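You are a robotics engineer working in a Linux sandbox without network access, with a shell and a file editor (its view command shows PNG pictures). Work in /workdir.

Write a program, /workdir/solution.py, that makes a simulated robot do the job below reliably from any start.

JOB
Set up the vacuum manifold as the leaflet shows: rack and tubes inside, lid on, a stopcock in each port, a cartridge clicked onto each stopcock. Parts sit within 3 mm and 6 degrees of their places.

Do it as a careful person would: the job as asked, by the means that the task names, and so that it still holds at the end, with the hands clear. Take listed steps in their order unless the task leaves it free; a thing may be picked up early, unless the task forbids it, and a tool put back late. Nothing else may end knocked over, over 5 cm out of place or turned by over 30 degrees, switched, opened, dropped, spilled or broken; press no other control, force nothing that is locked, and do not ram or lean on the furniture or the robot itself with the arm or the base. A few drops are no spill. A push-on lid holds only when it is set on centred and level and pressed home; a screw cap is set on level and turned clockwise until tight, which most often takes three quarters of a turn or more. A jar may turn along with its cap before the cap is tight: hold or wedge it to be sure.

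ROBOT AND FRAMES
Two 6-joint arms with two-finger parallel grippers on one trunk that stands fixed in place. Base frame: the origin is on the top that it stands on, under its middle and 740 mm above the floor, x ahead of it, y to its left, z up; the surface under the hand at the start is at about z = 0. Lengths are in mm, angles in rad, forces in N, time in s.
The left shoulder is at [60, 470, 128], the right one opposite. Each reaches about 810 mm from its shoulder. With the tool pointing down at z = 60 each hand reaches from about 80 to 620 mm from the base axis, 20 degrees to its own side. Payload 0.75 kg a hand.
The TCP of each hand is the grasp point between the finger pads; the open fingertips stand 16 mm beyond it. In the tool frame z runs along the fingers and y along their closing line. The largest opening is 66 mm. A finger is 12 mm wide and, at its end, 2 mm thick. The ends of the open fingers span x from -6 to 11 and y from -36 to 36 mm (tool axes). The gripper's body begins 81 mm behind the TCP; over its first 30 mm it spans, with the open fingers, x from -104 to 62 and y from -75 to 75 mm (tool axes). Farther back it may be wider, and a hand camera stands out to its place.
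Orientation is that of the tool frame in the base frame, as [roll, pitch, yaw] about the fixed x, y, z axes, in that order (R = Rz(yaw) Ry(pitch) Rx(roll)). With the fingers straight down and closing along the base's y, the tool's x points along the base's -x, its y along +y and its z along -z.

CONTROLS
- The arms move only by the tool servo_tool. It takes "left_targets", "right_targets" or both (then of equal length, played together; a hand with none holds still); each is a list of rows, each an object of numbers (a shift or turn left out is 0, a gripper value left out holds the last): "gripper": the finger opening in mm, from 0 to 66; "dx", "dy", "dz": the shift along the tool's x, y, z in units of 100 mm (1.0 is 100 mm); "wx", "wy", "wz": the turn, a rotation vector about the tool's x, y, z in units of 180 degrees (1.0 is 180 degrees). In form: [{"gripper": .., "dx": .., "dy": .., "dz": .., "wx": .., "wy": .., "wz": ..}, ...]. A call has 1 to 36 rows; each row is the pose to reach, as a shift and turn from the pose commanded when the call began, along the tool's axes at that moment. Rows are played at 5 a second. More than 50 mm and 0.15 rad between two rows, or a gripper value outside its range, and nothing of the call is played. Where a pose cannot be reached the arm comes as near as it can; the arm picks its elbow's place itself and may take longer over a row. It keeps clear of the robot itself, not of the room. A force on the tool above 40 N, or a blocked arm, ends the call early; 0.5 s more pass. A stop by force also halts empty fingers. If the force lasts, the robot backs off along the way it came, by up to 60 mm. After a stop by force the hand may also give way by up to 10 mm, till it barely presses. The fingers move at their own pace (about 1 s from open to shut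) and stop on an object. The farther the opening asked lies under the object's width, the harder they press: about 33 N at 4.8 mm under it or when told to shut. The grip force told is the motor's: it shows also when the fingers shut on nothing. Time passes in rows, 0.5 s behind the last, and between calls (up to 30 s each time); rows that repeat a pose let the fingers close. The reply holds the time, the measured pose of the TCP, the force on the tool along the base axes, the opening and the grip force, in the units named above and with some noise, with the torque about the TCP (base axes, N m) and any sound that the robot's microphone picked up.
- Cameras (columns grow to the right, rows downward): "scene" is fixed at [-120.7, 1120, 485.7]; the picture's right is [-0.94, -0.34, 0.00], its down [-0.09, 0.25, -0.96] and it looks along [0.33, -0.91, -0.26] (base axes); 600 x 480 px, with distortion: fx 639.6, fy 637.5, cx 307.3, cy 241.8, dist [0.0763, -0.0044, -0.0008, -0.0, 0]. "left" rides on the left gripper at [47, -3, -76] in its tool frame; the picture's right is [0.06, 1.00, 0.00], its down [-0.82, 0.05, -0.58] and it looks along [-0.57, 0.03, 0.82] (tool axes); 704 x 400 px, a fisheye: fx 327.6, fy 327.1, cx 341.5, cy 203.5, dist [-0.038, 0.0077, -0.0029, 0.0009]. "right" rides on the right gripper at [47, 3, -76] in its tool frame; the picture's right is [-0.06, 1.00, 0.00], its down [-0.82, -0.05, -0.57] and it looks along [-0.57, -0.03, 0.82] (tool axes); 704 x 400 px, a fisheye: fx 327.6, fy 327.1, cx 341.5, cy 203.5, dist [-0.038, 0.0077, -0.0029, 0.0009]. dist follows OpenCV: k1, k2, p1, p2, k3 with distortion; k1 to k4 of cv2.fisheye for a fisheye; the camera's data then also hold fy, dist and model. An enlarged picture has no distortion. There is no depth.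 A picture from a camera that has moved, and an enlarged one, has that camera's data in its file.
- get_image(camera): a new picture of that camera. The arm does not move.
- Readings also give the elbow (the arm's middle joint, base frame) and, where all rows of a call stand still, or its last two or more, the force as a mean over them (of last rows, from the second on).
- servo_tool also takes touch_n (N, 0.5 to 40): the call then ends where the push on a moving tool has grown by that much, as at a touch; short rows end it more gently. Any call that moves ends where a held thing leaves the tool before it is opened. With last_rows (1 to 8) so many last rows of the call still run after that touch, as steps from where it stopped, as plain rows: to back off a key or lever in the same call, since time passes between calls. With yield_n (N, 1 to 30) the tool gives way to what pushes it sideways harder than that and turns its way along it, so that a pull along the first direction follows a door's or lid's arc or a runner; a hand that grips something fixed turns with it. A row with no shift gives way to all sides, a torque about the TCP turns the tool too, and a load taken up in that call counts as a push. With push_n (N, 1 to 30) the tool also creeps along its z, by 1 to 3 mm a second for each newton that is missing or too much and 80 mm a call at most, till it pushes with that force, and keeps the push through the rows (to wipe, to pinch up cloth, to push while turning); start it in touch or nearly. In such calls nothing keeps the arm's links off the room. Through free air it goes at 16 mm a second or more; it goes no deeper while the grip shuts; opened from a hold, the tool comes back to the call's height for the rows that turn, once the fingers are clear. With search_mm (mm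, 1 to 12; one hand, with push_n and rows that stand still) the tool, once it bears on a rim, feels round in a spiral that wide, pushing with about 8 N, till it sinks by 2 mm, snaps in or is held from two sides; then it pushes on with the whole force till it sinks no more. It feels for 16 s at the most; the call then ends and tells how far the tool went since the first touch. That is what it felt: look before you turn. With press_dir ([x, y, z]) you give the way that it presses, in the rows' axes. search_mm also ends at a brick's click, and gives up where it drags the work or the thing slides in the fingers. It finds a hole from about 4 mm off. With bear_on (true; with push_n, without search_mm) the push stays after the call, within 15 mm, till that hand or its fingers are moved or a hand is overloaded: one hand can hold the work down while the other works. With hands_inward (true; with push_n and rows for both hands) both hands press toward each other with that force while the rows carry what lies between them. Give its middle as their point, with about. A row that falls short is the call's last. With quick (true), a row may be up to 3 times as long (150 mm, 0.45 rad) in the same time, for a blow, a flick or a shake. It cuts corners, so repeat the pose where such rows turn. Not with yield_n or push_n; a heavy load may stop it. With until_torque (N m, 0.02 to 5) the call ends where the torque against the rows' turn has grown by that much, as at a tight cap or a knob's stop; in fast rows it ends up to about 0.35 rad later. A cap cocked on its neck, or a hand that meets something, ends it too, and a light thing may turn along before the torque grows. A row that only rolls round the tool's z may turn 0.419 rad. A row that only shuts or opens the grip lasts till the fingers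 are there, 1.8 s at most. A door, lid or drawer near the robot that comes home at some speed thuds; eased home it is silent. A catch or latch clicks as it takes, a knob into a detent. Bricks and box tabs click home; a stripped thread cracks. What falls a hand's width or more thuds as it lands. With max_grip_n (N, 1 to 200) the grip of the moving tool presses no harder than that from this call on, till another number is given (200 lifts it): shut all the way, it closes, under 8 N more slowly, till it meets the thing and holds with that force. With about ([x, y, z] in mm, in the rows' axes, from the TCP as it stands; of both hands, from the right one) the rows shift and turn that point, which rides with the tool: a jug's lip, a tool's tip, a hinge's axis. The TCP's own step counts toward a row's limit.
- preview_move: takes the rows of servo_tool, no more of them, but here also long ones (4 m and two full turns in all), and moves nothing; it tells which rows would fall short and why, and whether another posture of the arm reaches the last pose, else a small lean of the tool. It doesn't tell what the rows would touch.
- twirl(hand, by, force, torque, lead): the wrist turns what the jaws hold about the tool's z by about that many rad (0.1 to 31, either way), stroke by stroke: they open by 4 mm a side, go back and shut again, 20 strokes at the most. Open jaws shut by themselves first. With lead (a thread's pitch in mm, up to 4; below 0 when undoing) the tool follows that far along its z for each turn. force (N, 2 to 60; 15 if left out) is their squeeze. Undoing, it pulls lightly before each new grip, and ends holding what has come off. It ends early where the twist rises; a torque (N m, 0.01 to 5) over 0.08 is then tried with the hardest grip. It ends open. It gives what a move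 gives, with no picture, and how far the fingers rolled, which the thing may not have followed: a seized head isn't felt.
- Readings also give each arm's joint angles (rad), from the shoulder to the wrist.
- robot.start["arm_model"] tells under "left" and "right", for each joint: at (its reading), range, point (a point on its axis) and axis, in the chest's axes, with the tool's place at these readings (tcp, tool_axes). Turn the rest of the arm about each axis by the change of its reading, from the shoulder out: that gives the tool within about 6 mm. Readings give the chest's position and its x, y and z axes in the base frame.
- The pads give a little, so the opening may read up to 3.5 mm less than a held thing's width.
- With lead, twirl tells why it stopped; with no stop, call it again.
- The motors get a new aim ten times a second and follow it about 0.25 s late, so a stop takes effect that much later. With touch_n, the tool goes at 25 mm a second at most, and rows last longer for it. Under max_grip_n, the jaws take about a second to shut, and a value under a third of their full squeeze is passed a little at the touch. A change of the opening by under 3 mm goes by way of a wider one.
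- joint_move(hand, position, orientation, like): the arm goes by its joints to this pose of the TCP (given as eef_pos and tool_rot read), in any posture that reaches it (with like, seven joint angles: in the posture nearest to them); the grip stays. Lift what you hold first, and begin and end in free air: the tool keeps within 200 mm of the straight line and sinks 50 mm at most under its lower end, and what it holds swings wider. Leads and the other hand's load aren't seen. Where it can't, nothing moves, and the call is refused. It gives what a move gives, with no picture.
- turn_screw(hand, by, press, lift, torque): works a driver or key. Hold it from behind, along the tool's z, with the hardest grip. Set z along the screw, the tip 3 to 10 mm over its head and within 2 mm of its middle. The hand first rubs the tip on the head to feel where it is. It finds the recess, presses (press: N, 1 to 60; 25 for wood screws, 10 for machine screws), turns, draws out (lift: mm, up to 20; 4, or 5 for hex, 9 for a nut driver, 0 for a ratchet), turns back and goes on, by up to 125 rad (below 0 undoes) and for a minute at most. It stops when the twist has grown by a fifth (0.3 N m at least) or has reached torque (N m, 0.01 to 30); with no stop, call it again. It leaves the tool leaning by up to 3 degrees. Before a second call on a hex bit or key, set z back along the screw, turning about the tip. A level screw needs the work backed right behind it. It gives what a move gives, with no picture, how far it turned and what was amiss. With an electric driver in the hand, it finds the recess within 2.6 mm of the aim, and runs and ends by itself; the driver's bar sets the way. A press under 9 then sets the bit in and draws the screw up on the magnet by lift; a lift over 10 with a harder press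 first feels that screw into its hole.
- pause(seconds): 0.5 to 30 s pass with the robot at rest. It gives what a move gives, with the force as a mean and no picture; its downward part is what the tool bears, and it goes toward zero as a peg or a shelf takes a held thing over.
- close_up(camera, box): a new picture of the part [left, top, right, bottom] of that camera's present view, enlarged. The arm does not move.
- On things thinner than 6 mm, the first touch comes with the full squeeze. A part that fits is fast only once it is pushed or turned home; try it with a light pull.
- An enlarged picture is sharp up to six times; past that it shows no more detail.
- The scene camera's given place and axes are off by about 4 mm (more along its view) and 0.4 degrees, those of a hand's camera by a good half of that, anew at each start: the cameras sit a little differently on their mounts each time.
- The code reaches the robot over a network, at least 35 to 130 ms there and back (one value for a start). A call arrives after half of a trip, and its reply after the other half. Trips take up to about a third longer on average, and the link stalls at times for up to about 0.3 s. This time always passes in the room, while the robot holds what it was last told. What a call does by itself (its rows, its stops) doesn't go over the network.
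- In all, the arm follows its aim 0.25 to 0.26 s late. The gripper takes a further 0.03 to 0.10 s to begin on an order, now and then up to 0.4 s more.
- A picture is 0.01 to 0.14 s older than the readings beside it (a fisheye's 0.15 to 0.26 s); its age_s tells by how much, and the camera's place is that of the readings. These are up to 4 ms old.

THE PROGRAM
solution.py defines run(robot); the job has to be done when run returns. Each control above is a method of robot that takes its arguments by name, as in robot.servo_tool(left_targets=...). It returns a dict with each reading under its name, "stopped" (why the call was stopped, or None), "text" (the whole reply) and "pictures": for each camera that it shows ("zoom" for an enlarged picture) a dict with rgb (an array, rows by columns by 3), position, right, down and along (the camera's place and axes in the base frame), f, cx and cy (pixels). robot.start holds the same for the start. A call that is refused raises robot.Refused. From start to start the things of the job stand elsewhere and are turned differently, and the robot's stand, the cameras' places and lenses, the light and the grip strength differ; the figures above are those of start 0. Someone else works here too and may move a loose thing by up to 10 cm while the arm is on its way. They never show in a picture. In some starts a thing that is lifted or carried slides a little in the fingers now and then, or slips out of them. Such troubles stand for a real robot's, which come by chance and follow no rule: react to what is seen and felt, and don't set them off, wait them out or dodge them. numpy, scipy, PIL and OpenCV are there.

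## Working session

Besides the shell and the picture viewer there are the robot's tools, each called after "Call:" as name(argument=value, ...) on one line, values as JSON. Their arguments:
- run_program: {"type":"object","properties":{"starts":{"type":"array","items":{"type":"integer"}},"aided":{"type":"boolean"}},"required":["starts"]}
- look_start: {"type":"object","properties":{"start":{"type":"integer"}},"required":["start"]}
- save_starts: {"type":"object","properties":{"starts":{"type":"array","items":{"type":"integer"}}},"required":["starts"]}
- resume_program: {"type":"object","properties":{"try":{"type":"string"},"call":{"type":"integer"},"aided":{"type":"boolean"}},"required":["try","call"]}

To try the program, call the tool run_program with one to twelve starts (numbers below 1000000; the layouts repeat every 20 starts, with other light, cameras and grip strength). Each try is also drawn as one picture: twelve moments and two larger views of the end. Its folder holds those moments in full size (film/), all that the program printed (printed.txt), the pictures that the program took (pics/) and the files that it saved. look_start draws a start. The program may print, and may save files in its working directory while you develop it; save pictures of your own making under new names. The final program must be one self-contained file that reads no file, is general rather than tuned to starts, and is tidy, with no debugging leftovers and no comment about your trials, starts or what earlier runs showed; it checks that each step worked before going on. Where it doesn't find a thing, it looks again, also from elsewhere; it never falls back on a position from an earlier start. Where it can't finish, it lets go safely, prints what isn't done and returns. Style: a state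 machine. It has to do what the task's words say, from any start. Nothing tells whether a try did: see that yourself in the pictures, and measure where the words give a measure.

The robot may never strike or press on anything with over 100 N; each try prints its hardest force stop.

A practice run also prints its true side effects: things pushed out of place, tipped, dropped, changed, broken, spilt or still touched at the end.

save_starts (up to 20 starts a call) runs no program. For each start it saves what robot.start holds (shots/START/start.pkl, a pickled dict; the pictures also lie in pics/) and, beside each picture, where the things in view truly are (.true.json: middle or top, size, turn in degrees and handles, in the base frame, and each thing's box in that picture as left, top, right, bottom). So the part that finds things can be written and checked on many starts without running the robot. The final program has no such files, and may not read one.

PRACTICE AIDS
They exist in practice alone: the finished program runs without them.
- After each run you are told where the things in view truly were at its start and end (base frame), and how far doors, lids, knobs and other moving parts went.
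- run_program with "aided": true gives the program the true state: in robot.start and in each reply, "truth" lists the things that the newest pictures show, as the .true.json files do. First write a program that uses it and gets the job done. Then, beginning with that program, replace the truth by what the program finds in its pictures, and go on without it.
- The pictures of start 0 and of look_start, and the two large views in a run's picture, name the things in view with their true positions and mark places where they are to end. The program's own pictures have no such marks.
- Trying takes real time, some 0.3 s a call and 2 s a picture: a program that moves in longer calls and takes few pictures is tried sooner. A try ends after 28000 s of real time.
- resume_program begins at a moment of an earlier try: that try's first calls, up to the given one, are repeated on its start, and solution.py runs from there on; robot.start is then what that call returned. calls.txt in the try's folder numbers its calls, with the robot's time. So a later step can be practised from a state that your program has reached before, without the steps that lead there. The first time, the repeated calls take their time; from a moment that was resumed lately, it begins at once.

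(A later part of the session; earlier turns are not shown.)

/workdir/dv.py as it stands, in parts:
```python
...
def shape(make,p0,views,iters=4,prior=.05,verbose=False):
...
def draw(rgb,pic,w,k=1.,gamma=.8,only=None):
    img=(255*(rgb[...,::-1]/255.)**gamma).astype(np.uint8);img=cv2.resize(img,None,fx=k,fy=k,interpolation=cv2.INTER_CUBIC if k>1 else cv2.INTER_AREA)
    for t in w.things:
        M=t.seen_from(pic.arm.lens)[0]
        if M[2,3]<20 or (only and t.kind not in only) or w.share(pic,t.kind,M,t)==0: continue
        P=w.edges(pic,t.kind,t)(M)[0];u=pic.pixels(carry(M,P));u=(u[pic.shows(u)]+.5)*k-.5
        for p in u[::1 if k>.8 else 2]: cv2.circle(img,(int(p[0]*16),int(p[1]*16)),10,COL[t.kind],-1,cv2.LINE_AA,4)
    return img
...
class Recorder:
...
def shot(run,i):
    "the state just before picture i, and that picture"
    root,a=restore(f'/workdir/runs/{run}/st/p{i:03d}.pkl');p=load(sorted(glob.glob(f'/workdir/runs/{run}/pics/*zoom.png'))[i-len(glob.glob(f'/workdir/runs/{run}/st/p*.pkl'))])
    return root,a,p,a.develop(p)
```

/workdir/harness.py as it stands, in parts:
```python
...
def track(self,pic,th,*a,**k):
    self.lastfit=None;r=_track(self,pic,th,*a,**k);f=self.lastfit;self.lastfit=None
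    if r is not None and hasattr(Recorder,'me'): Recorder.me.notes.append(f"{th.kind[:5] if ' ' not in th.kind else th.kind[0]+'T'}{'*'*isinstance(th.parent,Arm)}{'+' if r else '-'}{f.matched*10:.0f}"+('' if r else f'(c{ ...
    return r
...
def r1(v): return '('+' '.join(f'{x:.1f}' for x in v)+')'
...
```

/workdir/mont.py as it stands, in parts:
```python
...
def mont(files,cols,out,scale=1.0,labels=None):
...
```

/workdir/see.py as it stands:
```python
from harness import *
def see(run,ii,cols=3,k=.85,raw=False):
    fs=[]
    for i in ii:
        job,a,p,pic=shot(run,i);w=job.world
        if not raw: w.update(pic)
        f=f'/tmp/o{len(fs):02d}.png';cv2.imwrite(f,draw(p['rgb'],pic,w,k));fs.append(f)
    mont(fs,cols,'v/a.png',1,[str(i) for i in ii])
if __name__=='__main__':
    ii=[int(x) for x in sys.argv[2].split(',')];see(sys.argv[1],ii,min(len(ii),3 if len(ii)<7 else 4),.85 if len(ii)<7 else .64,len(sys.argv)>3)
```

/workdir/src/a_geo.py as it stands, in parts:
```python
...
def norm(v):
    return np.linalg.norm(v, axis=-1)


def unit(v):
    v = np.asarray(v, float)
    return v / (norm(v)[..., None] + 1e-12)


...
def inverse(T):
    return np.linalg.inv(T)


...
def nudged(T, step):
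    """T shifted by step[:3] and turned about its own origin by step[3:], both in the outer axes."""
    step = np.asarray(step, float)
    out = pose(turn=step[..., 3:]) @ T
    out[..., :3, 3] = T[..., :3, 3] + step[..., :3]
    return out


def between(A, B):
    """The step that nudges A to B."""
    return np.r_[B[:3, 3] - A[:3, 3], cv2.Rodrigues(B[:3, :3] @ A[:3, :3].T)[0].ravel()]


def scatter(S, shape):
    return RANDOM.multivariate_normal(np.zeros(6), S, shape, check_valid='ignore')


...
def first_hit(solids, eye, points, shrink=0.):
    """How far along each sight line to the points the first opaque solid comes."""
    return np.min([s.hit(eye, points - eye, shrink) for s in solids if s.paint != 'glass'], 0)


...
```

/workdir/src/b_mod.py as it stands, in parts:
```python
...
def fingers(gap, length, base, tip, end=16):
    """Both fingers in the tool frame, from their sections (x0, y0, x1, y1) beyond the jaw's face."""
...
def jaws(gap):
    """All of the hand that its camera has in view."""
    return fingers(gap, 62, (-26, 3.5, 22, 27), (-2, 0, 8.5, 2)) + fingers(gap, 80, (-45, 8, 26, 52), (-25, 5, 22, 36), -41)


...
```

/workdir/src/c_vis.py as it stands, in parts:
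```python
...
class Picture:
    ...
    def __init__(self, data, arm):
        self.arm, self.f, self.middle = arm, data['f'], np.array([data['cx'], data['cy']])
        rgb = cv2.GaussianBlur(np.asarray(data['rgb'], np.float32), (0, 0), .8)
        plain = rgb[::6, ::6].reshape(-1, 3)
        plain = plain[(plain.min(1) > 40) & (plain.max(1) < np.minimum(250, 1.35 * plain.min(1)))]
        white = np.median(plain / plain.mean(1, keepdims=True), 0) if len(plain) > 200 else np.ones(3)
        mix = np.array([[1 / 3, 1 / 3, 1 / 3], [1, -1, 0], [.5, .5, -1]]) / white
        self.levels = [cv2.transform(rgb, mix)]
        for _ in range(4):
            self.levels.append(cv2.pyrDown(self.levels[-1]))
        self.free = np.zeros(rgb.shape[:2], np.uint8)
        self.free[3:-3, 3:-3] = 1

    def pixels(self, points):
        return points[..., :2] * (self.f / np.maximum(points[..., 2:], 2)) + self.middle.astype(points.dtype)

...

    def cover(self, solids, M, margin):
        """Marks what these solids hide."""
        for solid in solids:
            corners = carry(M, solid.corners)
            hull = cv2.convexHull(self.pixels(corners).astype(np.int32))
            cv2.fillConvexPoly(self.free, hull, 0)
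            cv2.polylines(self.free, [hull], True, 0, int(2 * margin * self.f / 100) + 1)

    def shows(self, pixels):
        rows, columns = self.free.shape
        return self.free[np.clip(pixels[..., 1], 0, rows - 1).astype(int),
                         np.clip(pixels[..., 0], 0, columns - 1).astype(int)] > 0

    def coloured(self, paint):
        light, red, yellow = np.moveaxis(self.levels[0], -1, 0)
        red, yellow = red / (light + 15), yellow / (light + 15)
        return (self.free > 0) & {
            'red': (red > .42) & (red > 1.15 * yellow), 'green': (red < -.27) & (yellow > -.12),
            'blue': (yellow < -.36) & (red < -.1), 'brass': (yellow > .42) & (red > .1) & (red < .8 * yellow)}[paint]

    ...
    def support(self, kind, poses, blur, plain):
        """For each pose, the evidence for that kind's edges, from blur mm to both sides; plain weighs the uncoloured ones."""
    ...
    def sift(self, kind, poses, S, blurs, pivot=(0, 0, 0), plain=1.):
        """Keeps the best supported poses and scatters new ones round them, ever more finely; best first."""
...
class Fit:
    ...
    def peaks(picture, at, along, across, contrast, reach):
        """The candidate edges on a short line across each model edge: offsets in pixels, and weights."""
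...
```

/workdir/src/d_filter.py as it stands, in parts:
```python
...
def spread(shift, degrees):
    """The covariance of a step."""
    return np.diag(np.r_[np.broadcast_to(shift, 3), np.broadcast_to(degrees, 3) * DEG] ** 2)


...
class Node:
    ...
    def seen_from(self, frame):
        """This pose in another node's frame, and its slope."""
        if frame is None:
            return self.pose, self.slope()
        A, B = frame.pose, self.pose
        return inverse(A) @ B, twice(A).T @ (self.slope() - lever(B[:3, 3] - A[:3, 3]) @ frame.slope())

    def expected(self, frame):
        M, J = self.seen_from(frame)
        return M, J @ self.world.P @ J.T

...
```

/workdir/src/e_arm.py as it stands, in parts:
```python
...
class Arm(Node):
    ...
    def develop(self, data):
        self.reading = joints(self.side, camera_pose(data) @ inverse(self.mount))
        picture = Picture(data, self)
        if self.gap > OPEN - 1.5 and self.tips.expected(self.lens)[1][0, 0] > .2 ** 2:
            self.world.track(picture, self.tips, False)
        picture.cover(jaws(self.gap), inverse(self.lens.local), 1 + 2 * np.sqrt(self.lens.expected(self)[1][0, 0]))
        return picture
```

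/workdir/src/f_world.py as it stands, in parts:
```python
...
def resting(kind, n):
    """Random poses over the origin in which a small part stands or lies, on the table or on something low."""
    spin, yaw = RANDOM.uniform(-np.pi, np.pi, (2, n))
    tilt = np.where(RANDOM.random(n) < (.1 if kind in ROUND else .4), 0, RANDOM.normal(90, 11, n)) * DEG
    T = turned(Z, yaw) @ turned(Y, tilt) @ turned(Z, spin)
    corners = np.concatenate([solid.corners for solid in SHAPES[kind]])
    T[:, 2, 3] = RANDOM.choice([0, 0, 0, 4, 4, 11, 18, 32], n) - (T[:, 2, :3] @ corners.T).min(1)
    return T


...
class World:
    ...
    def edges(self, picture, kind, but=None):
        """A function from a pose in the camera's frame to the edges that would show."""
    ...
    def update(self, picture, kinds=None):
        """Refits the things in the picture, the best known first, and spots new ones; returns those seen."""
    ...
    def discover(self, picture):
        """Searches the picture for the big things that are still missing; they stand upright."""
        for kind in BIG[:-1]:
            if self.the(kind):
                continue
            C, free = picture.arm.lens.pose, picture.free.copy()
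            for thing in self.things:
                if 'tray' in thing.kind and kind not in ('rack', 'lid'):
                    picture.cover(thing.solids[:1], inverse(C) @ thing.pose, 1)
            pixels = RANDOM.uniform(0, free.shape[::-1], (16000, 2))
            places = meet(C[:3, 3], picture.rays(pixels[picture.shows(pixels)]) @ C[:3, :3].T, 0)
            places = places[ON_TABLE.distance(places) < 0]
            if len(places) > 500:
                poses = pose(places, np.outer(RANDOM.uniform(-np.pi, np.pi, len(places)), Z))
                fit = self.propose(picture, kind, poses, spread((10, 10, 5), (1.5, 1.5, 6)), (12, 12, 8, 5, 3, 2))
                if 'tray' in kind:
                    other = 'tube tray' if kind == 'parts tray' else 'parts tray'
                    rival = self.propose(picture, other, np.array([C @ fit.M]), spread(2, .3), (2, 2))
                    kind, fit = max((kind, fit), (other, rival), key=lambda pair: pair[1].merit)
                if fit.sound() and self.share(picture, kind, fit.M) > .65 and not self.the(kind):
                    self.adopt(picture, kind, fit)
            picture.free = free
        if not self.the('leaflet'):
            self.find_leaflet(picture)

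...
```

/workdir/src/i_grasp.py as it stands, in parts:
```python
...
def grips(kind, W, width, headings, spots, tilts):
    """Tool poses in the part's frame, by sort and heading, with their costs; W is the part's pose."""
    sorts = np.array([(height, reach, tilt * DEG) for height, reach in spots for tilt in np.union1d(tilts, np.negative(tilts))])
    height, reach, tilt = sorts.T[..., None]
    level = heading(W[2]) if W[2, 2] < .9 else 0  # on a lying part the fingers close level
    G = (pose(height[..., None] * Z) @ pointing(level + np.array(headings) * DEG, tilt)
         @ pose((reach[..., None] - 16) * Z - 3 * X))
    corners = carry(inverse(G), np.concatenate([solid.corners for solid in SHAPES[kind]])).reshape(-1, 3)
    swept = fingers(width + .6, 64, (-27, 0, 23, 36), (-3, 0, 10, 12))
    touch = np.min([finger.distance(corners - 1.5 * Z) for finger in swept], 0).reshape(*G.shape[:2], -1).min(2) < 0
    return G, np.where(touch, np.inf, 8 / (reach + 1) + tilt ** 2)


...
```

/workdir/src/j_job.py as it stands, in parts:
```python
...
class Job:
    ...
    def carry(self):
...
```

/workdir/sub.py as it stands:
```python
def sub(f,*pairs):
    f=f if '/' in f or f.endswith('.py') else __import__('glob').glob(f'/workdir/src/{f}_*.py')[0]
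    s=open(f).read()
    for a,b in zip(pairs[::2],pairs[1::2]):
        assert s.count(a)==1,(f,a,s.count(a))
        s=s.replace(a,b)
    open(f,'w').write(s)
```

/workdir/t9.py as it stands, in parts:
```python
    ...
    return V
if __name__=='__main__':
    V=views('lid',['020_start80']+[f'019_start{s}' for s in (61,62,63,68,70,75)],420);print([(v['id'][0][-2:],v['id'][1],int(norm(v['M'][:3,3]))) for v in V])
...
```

```bash
cd /workdir && cat runs/031_start80/log.txt | cut -c1-200
```

```text
   in [1.02 0.23 4.33] [ 0.   0.1 -0.4]
   in [0.65 0.29 0.21] [ 0.4 -0.8 -0.1]
   F3 [0.87 0.31 0.22] [ 0.01  0.06 -0.05] [-0.2 -0.6  0.7] gap 10.8
   F6 [ 0.75  0.12 -0.28] [0.01 0.07 0.03] [ 0.2 -1.6  2.8] gap 10.8
   F9 [ 0.81 -0.01 -0.31] [-0.04 -0.04  0.01] [-0.7 -1.7  5.7] gap 10.8
   F12 [ 0.81 -0.01 -0.31] [-0.04 -0.04  0.01] [-0.2 -2.4  9.5] gap 10.8
   F15 [ 0.81 -0.11 -0.31] [-0.04 -0.04  0.01] [ 0.1 -0.1 13.4] gap 10.8
   F18 [ 0.71 -0.11 -0.31] [-0.04 -0.04  0.01] [-0.4  2.1 17.7] gap 10.8
   F22 [ 0.7  -0.21 -0.32] [-0.04 -0.04  0.01] [ 0.1  0.7 20. ] gap 10.8
   F26 [ 0.65 -0.38 -1.31] [-0.02  0.01  0.04] [ 0.9  2.  23.9] gap 10.8
   F30 [ 0.65 -0.48 -1.51] [-0.02  0.01  0.04] [ 0.5  0.8 27. ] gap 10.8
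   F34 [ 0.85 -0.63 -1.65] [-0.09 -0.14  0.02] [-1.5 -1.7 26.4] gap 10.8
   F18 [ 0.92 -0.59 -1.78] [-0.19 -0.22  0.01] [-0.8 -0.6 14.8] gap 10.8
   F0 [ 0.98 -0.17 -1.04] [-0.15 -0.11 -0.12] [-1.2 -2.1 -2.8] gap 10.8
c290 p0 777s insert (0.7 0.5 -0.8)(-0.2 -0.2 -0.1) stopc*-3(c0.6l0.0s1) lid+7 stopc+6
c306 p1 783s release (1.4 0.4 -0.5)(-0.1 -0.2 -0.1) 
c308 p1 783s check (0.5 -0.3 -0.3)(0.4 0.0 3.5) lid+8 stopc+6 stopc+7
c309 p2 783s choose == cartridge at (336.9 -420.8 4.8) right cost 10.0 tilt 78 seat (0.0 0.0 30.9) 
c309 p2 798s approach (-0.4 -1.1 69.3)(-0.0 0.0 -0.4) gap 25.9 pT+7 cartr+9
c314 p3 801s close_in (0.5 -0.6 25.5)(0.0 0.1 0.0) gap 25.9 pT+8 cartr+9
c316 p4 807s grasp (1.3 0.1 -0.1)(-0.1 -0.0 0.2) gap 13.9 
c318 p4 812s lift (1.2 0.1 -0.5)(-0.1 -0.3 -0.0) gap 13.9 cartr*+7 pT+6
c320 p5 819s carry (-1.6 -3.5 29.4)(-0.4 -0.4 0.4) cartr*+8
c322 p6 827s align (-0.4 -0.6 10.8)(0.2 0.1 0.0) cartr*+8
   in [-0.74 -0.97  5.28] [0.1 0.1 1.5]
   in [-0.59 -0.42  4.98] [2.  1.3 2.2]
   F3 [-0.68 -0.6   4.66] [0.2  0.46 0.1 ] [1.  2.  4.7] gap 13.9
   F6 [-0.41 -0.48  3.3 ] [0.36 0.33 0.03] [1.5 1.6 5.8] gap 13.9
    TEXT 330 heard: snap
   F9 [ 0.9  -0.37 -0.33] [ 0.58 -0.21  0.08] [-0.2  1.4  7.1] gap 13.9
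   F12 [ 0.84 -0.39 -1.26] [ 0.62 -0.33  0.1 ] [ 0.   2.  11.1] gap 13.9
   F15 [ 0.8  -0.67 -1.48] [ 0.65 -0.29  0.15] [-0.9  0.2 14.8] gap 13.9
   F18 [ 0.65 -0.64 -1.59] [ 0.66 -0.35  0.12] [ 1.8  2.3 16.8] gap 13.9
   F22 [ 0.65 -0.84 -1.6 ] [ 0.66 -0.35  0.12] [-1.3 -0.2 20.8] gap 13.9
   F26 [ 0.65 -0.84 -1.7 ] [ 0.66 -0.35  0.12] [-0.7  0.2 24.5] gap 13.9
   F30 [ 1.11 -0.44 -2.83] [ 0.94 -0.47  0.18] [ 3.1  1.6 27.7] gap 13.9
   F34 [  4.03   1.61 -12.19] [ 1.   -1.83  0.18] [-1.7 -1.7 27. ] gap 13.9
   F18 [  3.92   2.   -11.96] [ 0.85 -1.81  0.02] [ 1.6  0.8 12.8] gap 13.9
   F0 [ 1.58  1.39 -6.82] [-0.37 -0.77 -0.23] [-0.5 -2.2 -1.1] gap 13.9
c325 p7 850s insert (1.5 1.8 -7.0)(-0.5 -0.8 -0.1) cartr*-4(c0.0l0.2s6) stopc-5(c0.5l0.3s0)
c341 p8 857s release (1.7 1.4 -6.5)(-0.5 -0.8 -0.3) 
c343 p8 857s check (-1.1 -0.8 -1.3)(-0.8 1.7 -0.1) cartr+9 stopc+9 stopc+6
c344 p9 857s choose == cartridge at (522.4 -288.6 4.6) right cost 10.1 tilt 78 seat (0.0 0.0 30.9) 
c344 p9 867s approach (-0.6 0.1 69.4)(-0.1 -0.3 0.0) gap 25.6 pT+7 cartr+9
c348 p10 870s close_in (-1.6 1.2 24.1)(-0.0 0.1 -0.1) gap 25.6 cartr+9
c350 p11 875s grasp (-0.8 -0.3 0.6)(0.0 -0.1 -0.1) gap 14.0 
c352 p11 880s lift (-0.4 0.1 1.2)(0.0 0.6 -0.1) gap 14.0 cartr*+8 leafl+9 pT+7
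c354 p12 887s carry (-1.4 -0.5 30.8)(-0.0 -0.3 0.4) cartr*+8 leafl-5(c0.5l0.2s1) tT+7 lid+7 stopc+6
c356 p13 897s align (-0.3 0.1 10.0)(0.2 -0.0 0.2) cartr*+8 leafl+6 tT+9 lid+8 cartr+7 stopc+6
   in [0.69 0.92 4.81] [-0.2 -0.7  2.8]
   in [-0.27  0.61  4.91] [0.3 1.1 0.9]
   F3 [-0.17  0.53  4.7 ] [ 0.03  0.49 -0.18] [0.  0.6 3.9] gap 14.0
   F6 [-0.07  0.22  3.78] [ 0.03  0.65 -0.16] [0.8 1.2 5.9] gap 14.0
   F9 [0.19 0.24 2.51] [-0.23  0.56 -0.03] [0.6 1.4 8.7] gap 14.0
    TEXT 365 heard: snap
   F12 [ 0.93 -0.16 -1.01] [-0.49  0.18  0.05] [ 1.   2.3 10.2] gap 14.0
   F15 [ 1.16  0.11 -1.32] [-0.42  0.02  0.03] [ 1.6 -0.6 14.1] gap 14.0
   F18 [ 1.12  0.11 -1.42] [-0.42  0.08  0.02] [ 0.8  1.5 16.9] gap 14.0
   F22 [ 1.22  0.04 -1.42] [-0.52  0.09 -0.03] [ 0.3  0.8 20. ] gap 14.0
   F26 [ 0.61 -0.11 -1.72] [-0.54  0.09  0.03] [ 0.5  0.5 24. ] gap 14.0
   F30 [ 1.56 -1.08 -4.31] [-1.22  0.09 -0.17] [-0.9  0.3 26.2] gap 14.0
   F34 [  2.11  -2.6  -12.01] [-2.08 -0.45 -0.44] [ 0.   0.2 25.7] gap 14.0
   F18 [  1.75  -2.   -12.1 ] [-1.59 -0.62 -0.32] [-0.6  0.3 12.9] gap 14.0
   F0 [ 0.96 -0.49 -7.53] [-0.08 -0.84  0.04] [-0.2 -0.5 -2. ] gap 14.0
c359 p14 920s insert (2.6 -4.2 -9.6)(3.5 2.2 -1.0) cartr*-4(c0.5l0.1s7) leafl-5(c0.5l0.1s0) tT+9 lid+8 cartr+8 stopc+8
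c375 p15 927s release (3.0 -3.7 -8.3)(3.9 2.3 -1.0) 
c377 p15 927s check (1.8 -2.0 -2.8)(3.4 4.2 -0.8) leafl-5(c0.5l0.3s1) tT+9 lid+8 cartr+8 cartr+9 stopc+8
```

```bash
cd /workdir && grep -n "stopc\*" runs/022_start80/log.txt | cut -c1-150; python see.py 029_start80 0,1,2,3,4,6
```

```text
45:c233 p9 617s lift (-1.6 0.2 -0.4)(1.2 0.2 -2.5) gap 11.3 stopc*+7
47:c235 p10 623s carry (-2.3 -3.1 30.4)(-0.1 -0.1 0.4) stopc*+7
53:c237 p11 640s align (0.2 -0.1 7.9)(-0.1 -0.2 0.1) stopc*+6
77:c259 p15 679s lift (0.0 0.2 -0.5)(-0.6 -0.2 0.1) gap 11.4 stopc*+7
79:c261 p16 683s carry (-1.5 -3.4 38.6)(-0.1 0.4 0.2) stopc*+7
82:c263 p17 691s align (0.2 -0.0 9.8)(0.1 -0.1 0.1) stopc*+7
109:c284 p21 739s lift (-0.4 0.1 0.4)(0.0 -0.1 0.1) gap 10.4 stopc*-4(c0.7l0.1s2)
```

View /workdir/v/a.png

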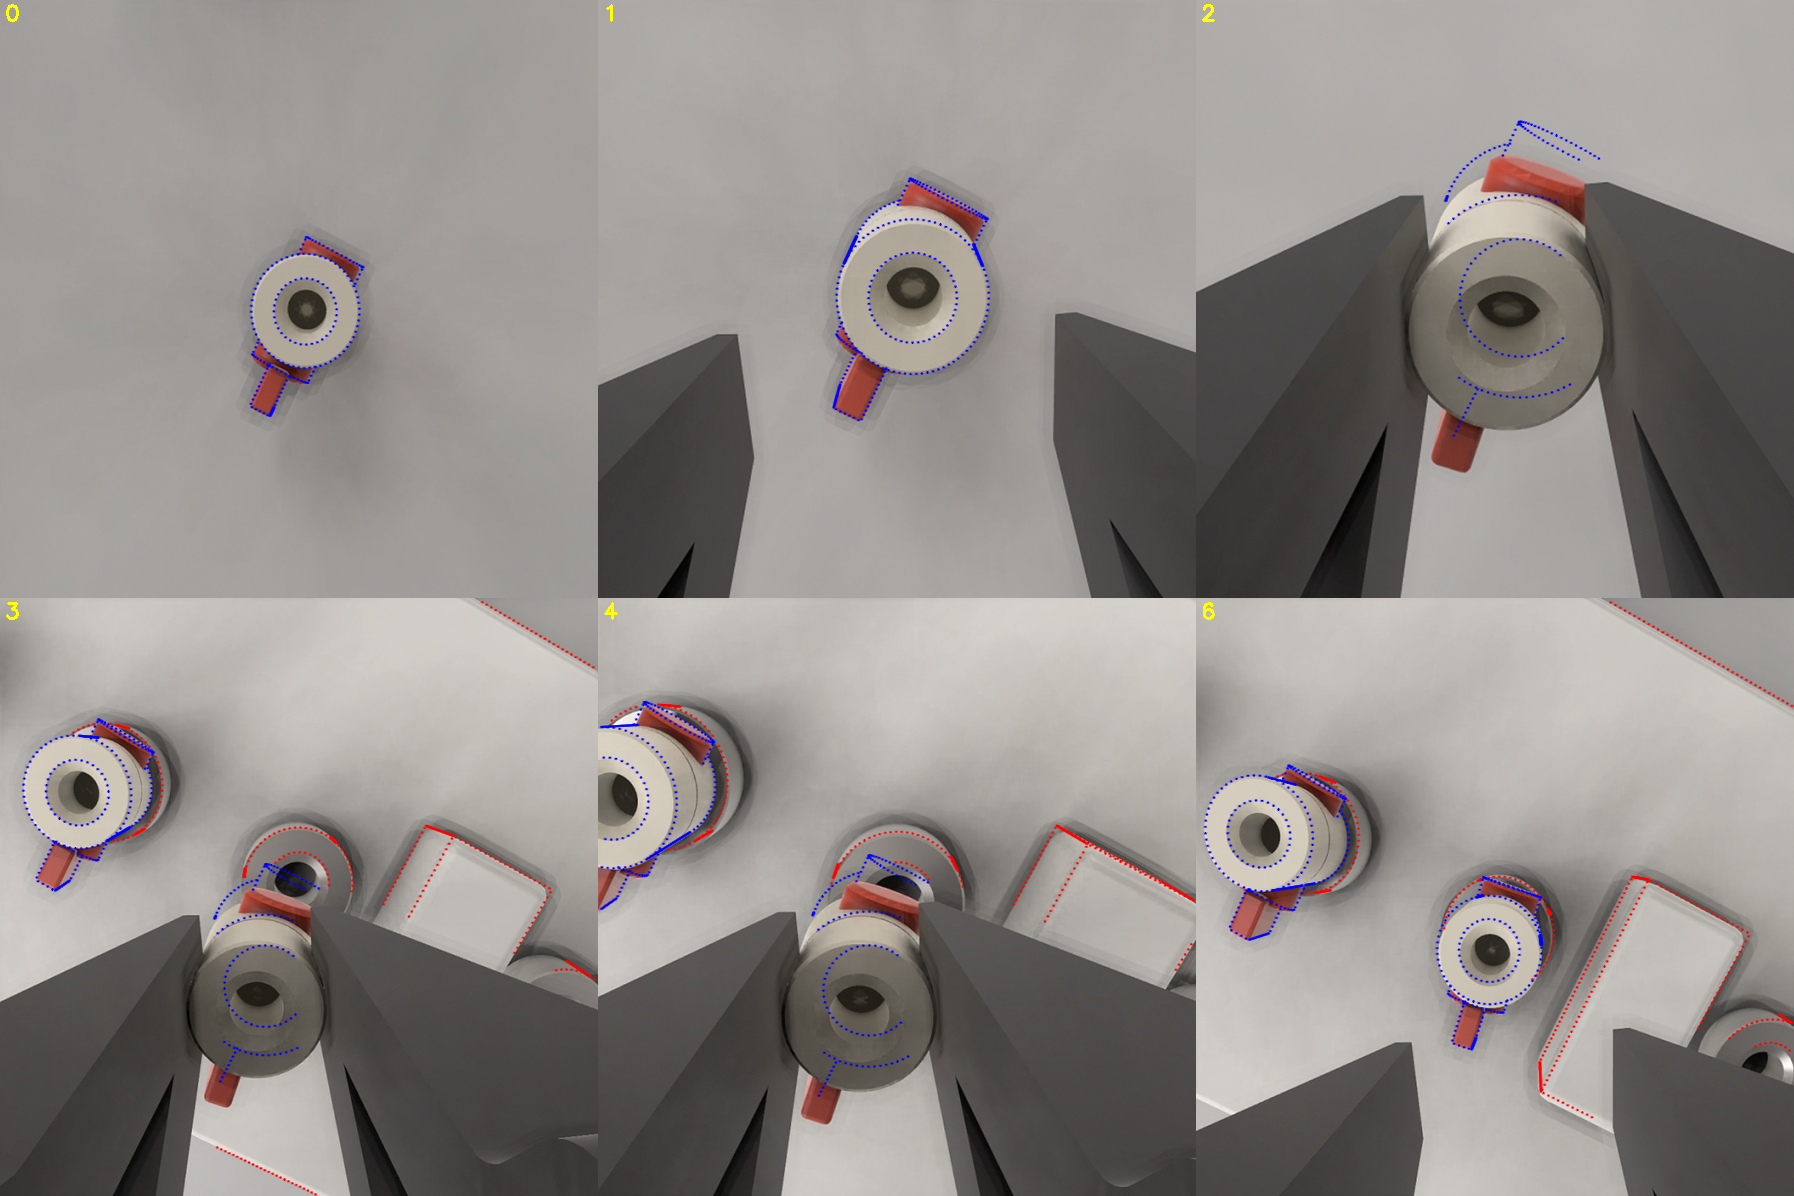

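```bash
cd /workdir && python - <<'E'
from sub import sub
sub('c','''        self.free = np.zeros(rgb.shape[:2], np.uint8)
        self.free[3:-3, 3:-3] = 1
''','''        self.free = np.zeros(rgb.shape[:2], bool)
        self.free[3:-3, 3:-3] = True
''','''    def cover(self, solids, M, margin):
        """Marks what these solids hide."""
        for solid in solids:
            corners = carry(M, solid.corners)
            hull = cv2.convexHull(self.pixels(corners).astype(np.int32))
            cv2.fillConvexPoly(self.free, hull, 0)
            cv2.polylines(self.free, [hull], True, 0, int(2 * margin * self.f / 100) + 1)
''','''    def depths(self, solids, M, margin):
        """How far away these solids, grown by the margin, are at each pixel."""
        (rows, columns), back = self.free.shape, inverse(M)
        rays = self.rays(np.mgrid[2:columns:4, 2:rows:4].T)
        depths = first_hit(solids, back[:3, 3], carry(back, rays.reshape(-1, 3)), -margin)
        return cv2.resize(depths.reshape(rays.shape[:2]), (columns, rows), interpolation=cv2.INTER_NEAREST)
''','''        return self.free[np.clip(pixels[..., 1], 0, rows - 1).astype(int),
                         np.clip(pixels[..., 0], 0, columns - 1).astype(int)] > 0''','''        return self.free[np.clip(pixels[..., 1], 0, rows - 1).astype(int), np.clip(pixels[..., 0], 0, columns - 1).astype(int)]''',
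'return (self.free > 0) & {','return self.free & {')
sub('e','''        picture.cover(jaws(self.gap), inverse(self.lens.local), 1 + 2 * np.sqrt(self.lens.expected(self)[1][0, 0]))
''','''        hand = picture.depths(jaws(self.gap), inverse(self.lens.local), .7 + 2 * np.sqrt(self.lens.expected(self)[1][0, 0]))
        picture.free &= hand >= (picture.depths(self.held.solids, self.held.seen_from(self.lens)[0], 2) if self.held else np.inf)
''')
sub('f','''                    picture.cover(thing.solids[:1], inverse(C) @ thing.pose, 1)''','''                    picture.free &= np.isinf(picture.depths(thing.solids[:1], inverse(C) @ thing.pose, 4))''')
sub('i','''    corners = carry(inverse(G), np.concatenate([solid.corners for solid in SHAPES[kind]])).reshape(-1, 3)
    swept = fingers(width + .6, 64,''','''    corners = np.concatenate([solid.corners for solid in SHAPES[kind]])
    corners = carry(inverse(G), np.r_[corners[norm(corners[:, :2]) > width / 2 + .1], [-99 * Z]]).reshape(-1, 3)
    swept = fingers(width + (.6 if kind in BIG else -1.2), 64,''')
E
cat > t10.py <<'E'
from harness import *
class R: notes=[]
for run,ii in (('029_start80',(2,3,4,5,9,10,11,23,24,25)),('022_start80',(9,10,11,15,16,17)),('031_start80',(0,)),('020_start80',range(12,75))):
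  for i in ii:
    try: job,a,p,pic=shot(run,i)
    except Exception as e: continue
    if not a.held: continue
    w=job.world;t=a.held;L=t.local.copy();Recorder.me=R;R.notes=[];t0=time.time();w.track(pic,t);del Recorder.me
    d=between(L,t.local);print(run[:3],i,R.notes,r1(d[:3]),r1(d[3:]/DEG),round(time.time()-t0,2))
E
python t10.py; python see.py 029_start80 2,3,4,9,11,23
```

```text
029 2 ['stopc*-4(c0.6l0.0s1)'] (0.0 0.0 0.0) (0.0 0.0 0.0) 0.52
029 3 ['stopc*-4(c0.4l0.0s2)'] (0.0 0.0 0.0) (0.0 0.0 0.0) 0.42
029 4 ['stopc*-3(c0.0l0.0s0)'] (0.0 0.0 0.0) (0.0 0.0 0.0) 0.41
029 5 ['stopc*-4(c0.7l0.0s1)'] (0.0 0.0 0.0) (0.0 0.0 0.0) 0.39
029 9 ['cartr*+8'] (0.2 -0.1 -0.4) (0.0 -0.1 -0.4) 0.31
029 10 ['cartr*+8'] (0.7 0.2 0.8) (-0.1 0.0 0.3) 0.43
029 11 ['cartr*+8'] (0.0 0.0 -0.0) (0.0 0.0 0.0) 0.26
029 23 ['cartr*+8'] (-0.7 -2.0 0.2) (0.5 -0.5 0.1) 0.25
029 24 ['cartr*+7'] (-0.4 -1.6 -0.1) (0.7 -0.4 1.0) 0.47
029 25 ['cartr*+6'] (-0.0 -0.0 -0.0) (0.0 -0.0 -0.0) 0.26
022 9 ['stopc*+7'] (-0.0 -0.2 -0.7) (1.6 0.4 -2.4) 0.25
022 10 ['stopc*+6'] (0.0 -0.1 -0.0) (0.2 0.0 -0.1) 0.21
022 11 ['stopc*+6'] (0.0 -0.0 -0.0) (0.1 -0.0 0.0) 0.2
022 15 ['stopc*+6'] (-0.0 0.4 -0.1) (-0.7 -0.2 0.3) 0.24
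022 16 ['stopc*+6'] (-0.0 -0.0 0.0) (-0.0 -0.0 0.1) 0.25
022 17 ['stopc*+6'] (-0.0 -0.0 0.0) (0.0 0.0 0.0) 0.24
031 0 ['stopc*-3(c0.8l0.0s1)'] (0.0 0.0 0.0) (0.0 0.0 0.0) 0.4
020 19 ['rack*+9'] (0.1 0.4 0.6) (-0.0 -0.0 -0.1) 0.16
020 20 ['rack*+9'] (-0.1 -0.0 0.2) (0.0 -0.1 0.0) 0.17
020 21 ['rack*+9'] (-0.0 -0.0 0.1) (0.0 -0.0 -0.0) 0.16
020 25 ['tube*+9'] (-0.2 -0.1 0.0) (-0.5 -0.0 -0.1) 0.13
020 26 ['tube*+9'] (-0.1 -0.0 0.1) (0.0 0.0 0.0) 0.13
020 27 ['tube*+9'] (-0.0 -0.0 0.1) (0.0 0.0 0.0) 0.14
020 31 ['tube*+9'] (0.2 -0.4 -0.0) (-0.2 0.1 -0.1) 0.13
020 32 ['tube*+9'] (-0.1 -0.0 0.0) (-0.0 0.0 -0.0) 0.12
020 33 ['tube*+9'] (-0.0 -0.0 0.1) (0.0 0.0 0.0) 0.14
020 37 ['tube*+8'] (0.2 0.4 -0.1) (-0.6 0.0 0.0) 0.1
020 38 ['tube*+8'] (0.1 -0.0 0.0) (0.0 0.0 -0.0) 0.11
020 39 ['tube*+8'] (0.0 -0.0 0.0) (0.0 0.0 -0.0) 0.12
020 43 ['tube*+8'] (0.2 -0.4 0.1) (-0.3 0.0 0.0) 0.23
020 44 ['tube*+7'] (-0.0 0.0 0.1) (-0.1 0.1 0.0) 0.25
020 45 ['tube*+7'] (-0.0 0.0 0.1) (-0.0 0.0 0.0) 0.27
020 49 ['tube*+8'] (-0.7 -1.2 0.0) (0.0 -0.2 0.0) 0.23
020 50 ['tube*+8'] (0.0 -0.1 0.1) (0.0 0.0 -0.0) 0.11
020 51 ['tube*+8'] (0.0 -0.0 0.1) (-0.0 0.0 0.0) 0.12
020 55 ['tube*+8'] (-0.0 -0.7 0.1) (0.3 -0.0 0.0) 0.13
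020 56 ['tube*+9'] (0.0 0.0 0.1) (-0.0 0.0 0.0) 0.13
020 57 ['tube*+8'] (0.0 0.0 0.1) (-0.0 0.1 0.0) 0.11
020 61 ['lid*+9'] (0.9 0.0 -1.2) (0.2 -0.1 0.0) 0.18
```

View /workdir/v/a.png

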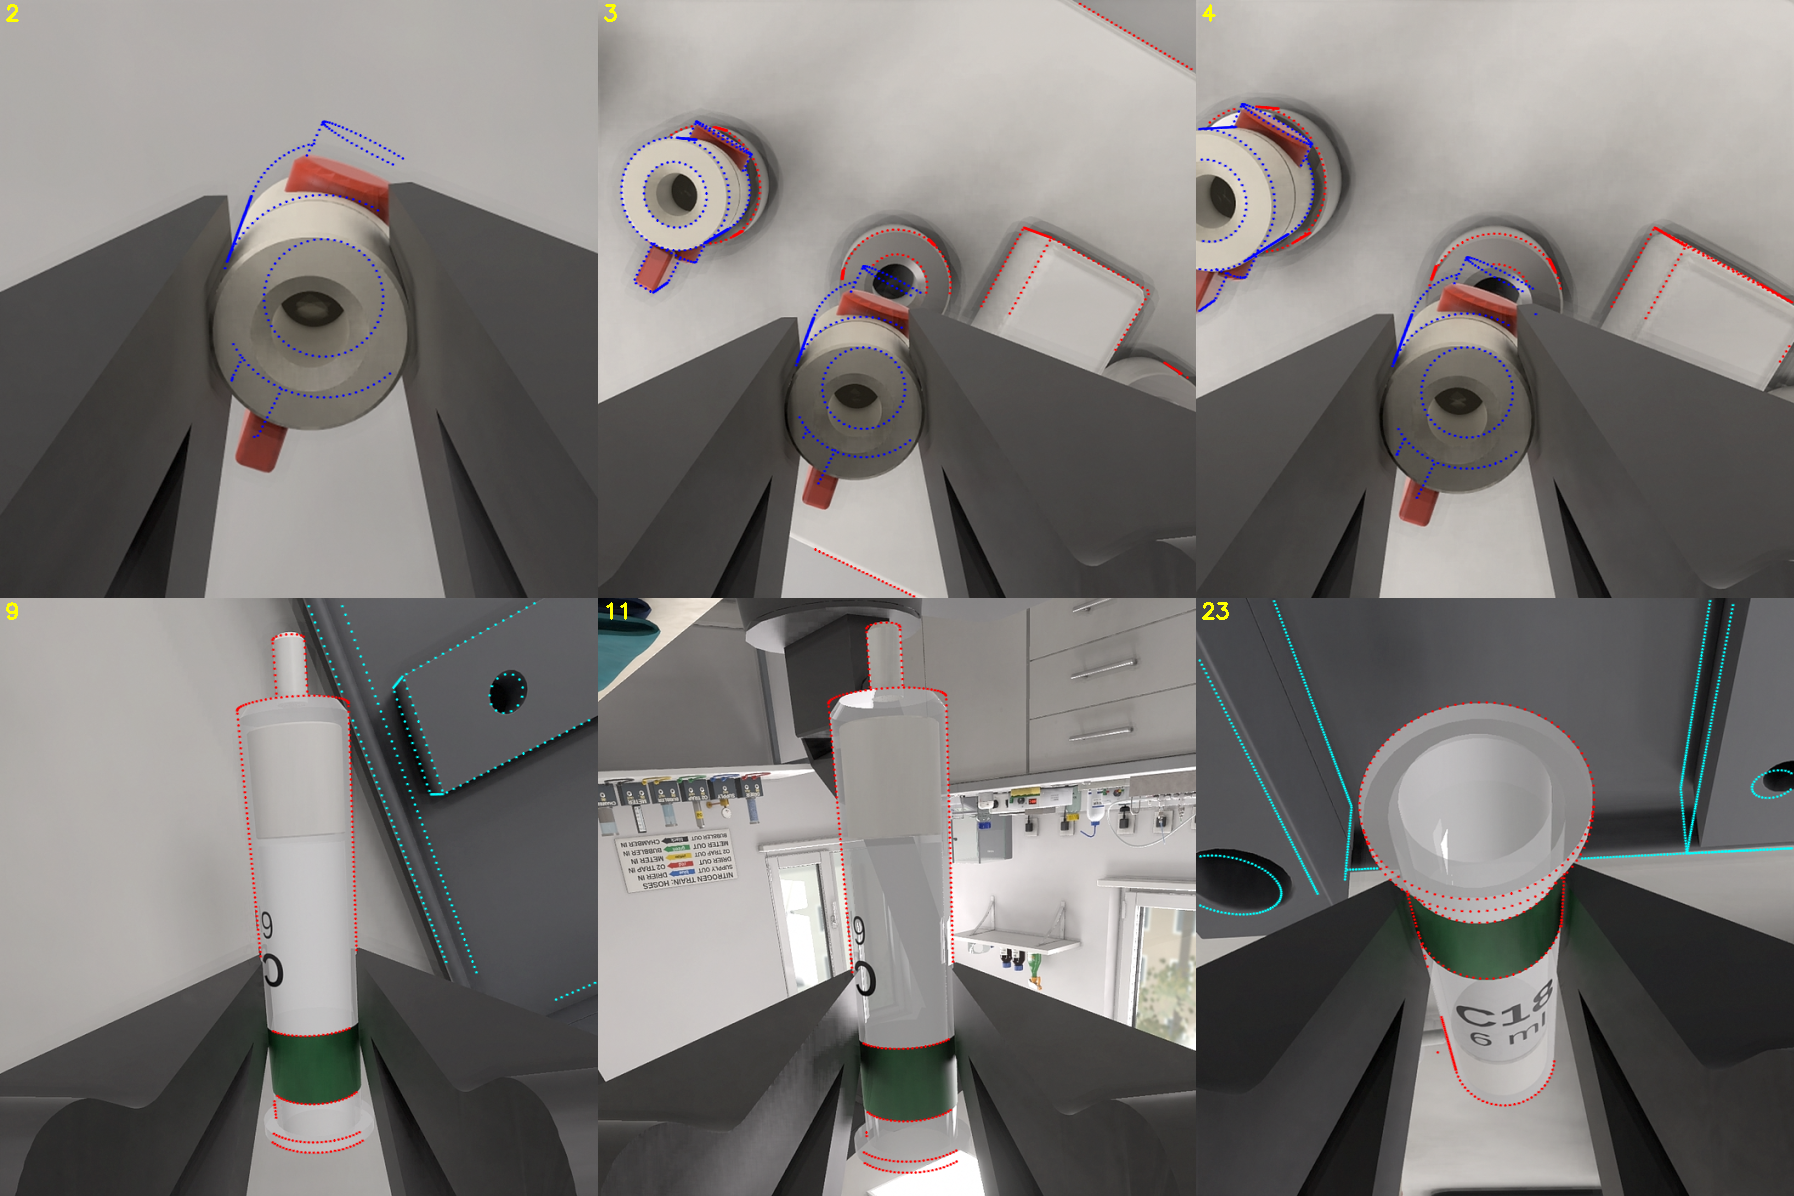

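```bash
cd /workdir && cat > t11.py <<'E'
from harness import *
job,a,p,pic=shot('029_start80',2);w=job.world;t=a.held
M0,S=t.expected(a.lens);print(np.sqrt(np.diag(S))/np.repeat([1,DEG],3),pic.f,M0[:3,3])
S2=S+spread(3,11);ed=w.edges(pic,t.kind,t);fits=[]
for k in range(40):
    st=pic.sift(t.kind,nudged(M0,scatter(S2,400)),S2/4,np.geomspace(3,.4,4))[0];f=Fit(pic,ed,st,M0,S2,(7,4,3));g=Fit(pic,ed,st,M0,S2,(20,10,5,3));fits+=[f,g]
    if k<8: print(r1(between(M0,st)/np.repeat([1,DEG],3)),round(pic.support(t.kind,st[None],.4,1)[0],2),round(f.matched,2),round(g.matched,2))
fits.sort(key=lambda f:-f.merit)
for f in fits[:5]: print(r1(between(M0,f.M)/np.repeat([1,DEG],3)),f.count,*np.round([f.merit,f.matched,f.colour,f.least,f.surprise,pic.support(t.kind,f.M[None],.4,1)[0]],2))
t.local=a.lens.local@fits[0].M;img=draw(p['rgb'],pic,w,1.);img[~pic.free]//=2;cv2.imwrite('v/a.png',img)
E
python t11.py
```

```text
[1.35 1.29 1.25 2.73 2.72 2.73] 1786.5 [  1.4  -25.32 126.39]
(-0.4 2.0 2.7 -0.6 5.3 -8.4) 0.24 0.52 0.44
(0.6 0.2 2.4 5.3 7.8 -6.3) 0.22 0.4 0.39
(-1.2 4.9 -1.6 -7.3 -0.4 -6.2) 0.22 0.41 0.36
(0.0 0.9 6.1 -0.2 6.8 -7.5) 0.22 0.5 0.52
(0.4 2.3 2.1 -2.1 5.9 -7.3) 0.22 0.32 0.52
(-0.5 -3.3 9.1 12.9 6.8 -9.0) 0.22 0.38 0.39
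(2.7 -0.9 2.3 8.4 13.0 5.3) 0.23 0.36 0.38
(-0.8 1.5 2.3 0.6 2.1 -6.3) 0.23 0.44 0.45
(-1.0 1.9 2.9 0.1 2.5 -7.8) 250 0.45 0.52 0.73 0.2 1.74 0.2
(-1.0 1.9 3.0 0.0 2.4 -7.8) 252 0.44 0.51 0.71 0.21 1.75 0.2
(-0.7 1.2 2.5 1.1 3.0 -7.7) 259 0.43 0.53 0.69 0.2 1.33 0.22
(-0.7 1.2 2.5 1.1 3.1 -7.7) 260 0.42 0.52 0.69 0.2 1.32 0.22
(-0.7 1.2 2.5 1.1 3.0 -7.7) 260 0.42 0.52 0.69 0.2 1.31 0.22
```

View /workdir/v/a.png

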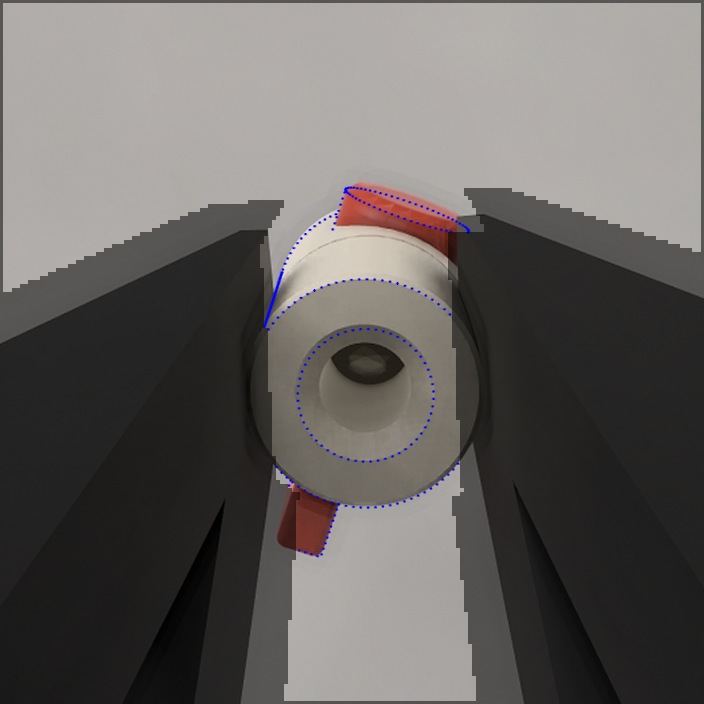

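```bash
cd /workdir && cat > t12.py <<'E'
from harness import *
def marks(pic,w,t,M,rgb,k=1.):
    P,T,S,C=w.edges(pic,t.kind,t)(M);Q=carry(M,P);at=pic.pixels(Q);kk=pic.shows(at);P,T,S,C,Q,at=P[kk],T[kk],S[kk],C[kk],Q[kk],at[kk]
    al=unit(pic.pixels(carry(M,P+.1*T))-at);n=al[:,::-1]*[-1,1];n*=np.sign(((pic.pixels(carry(M,P+.1*S))-at)*n).sum(1))[:,None]
    off,st=Fit.peaks(pic,at,al,n,C,5);tol=max(1.1,.2*pic.f/M[2,3]);good=((np.abs(off)<tol)&(st>0)).any(1)
    lo=np.maximum(at.min(0)-25,0).astype(int);hi=(at.max(0)+25).astype(int);k=440/max(hi-lo)
    img=cv2.resize((255*(rgb[lo[1]:hi[1],lo[0]:hi[0],::-1]/255.)**.75).astype(np.uint8),None,fx=k,fy=k,interpolation=cv2.INTER_CUBIC)
    for u,g in zip((at-lo+.5)*k-.5,good): cv2.circle(img,(int(u[0]*16),int(u[1]*16)),14,(0,200,0) if g else (255,0,255),-1,cv2.LINE_AA,4)
    out=np.zeros((450,450,3),np.uint8);out[:img.shape[0],:img.shape[1]]=img[:450,:450];return out
if __name__=='__main__':
  fs=[]
  for run,i in (('029_start80',1),('022_start80',8),('022_start80',9),('022_start80',11),('022_start80',14),('022_start80',15),('029_start80',6),('029_start80',25)):
    job,a,p,pic=shot(run,i);w=job.world;w.update(pic)
    t=job.move.part if job.move.part.kind=='stopcock' else job.move.seat.owner
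    f=f'/tmp/o{len(fs):02d}.png';cv2.imwrite(f,marks(pic,w,t,t.seen_from(a.lens)[0],p['rgb']));fs.append(f)
  mont(fs,4,'v/a.png',1,[str(i) for i in range(len(fs))])
E
python t12.py
```

```text
(no output)
```

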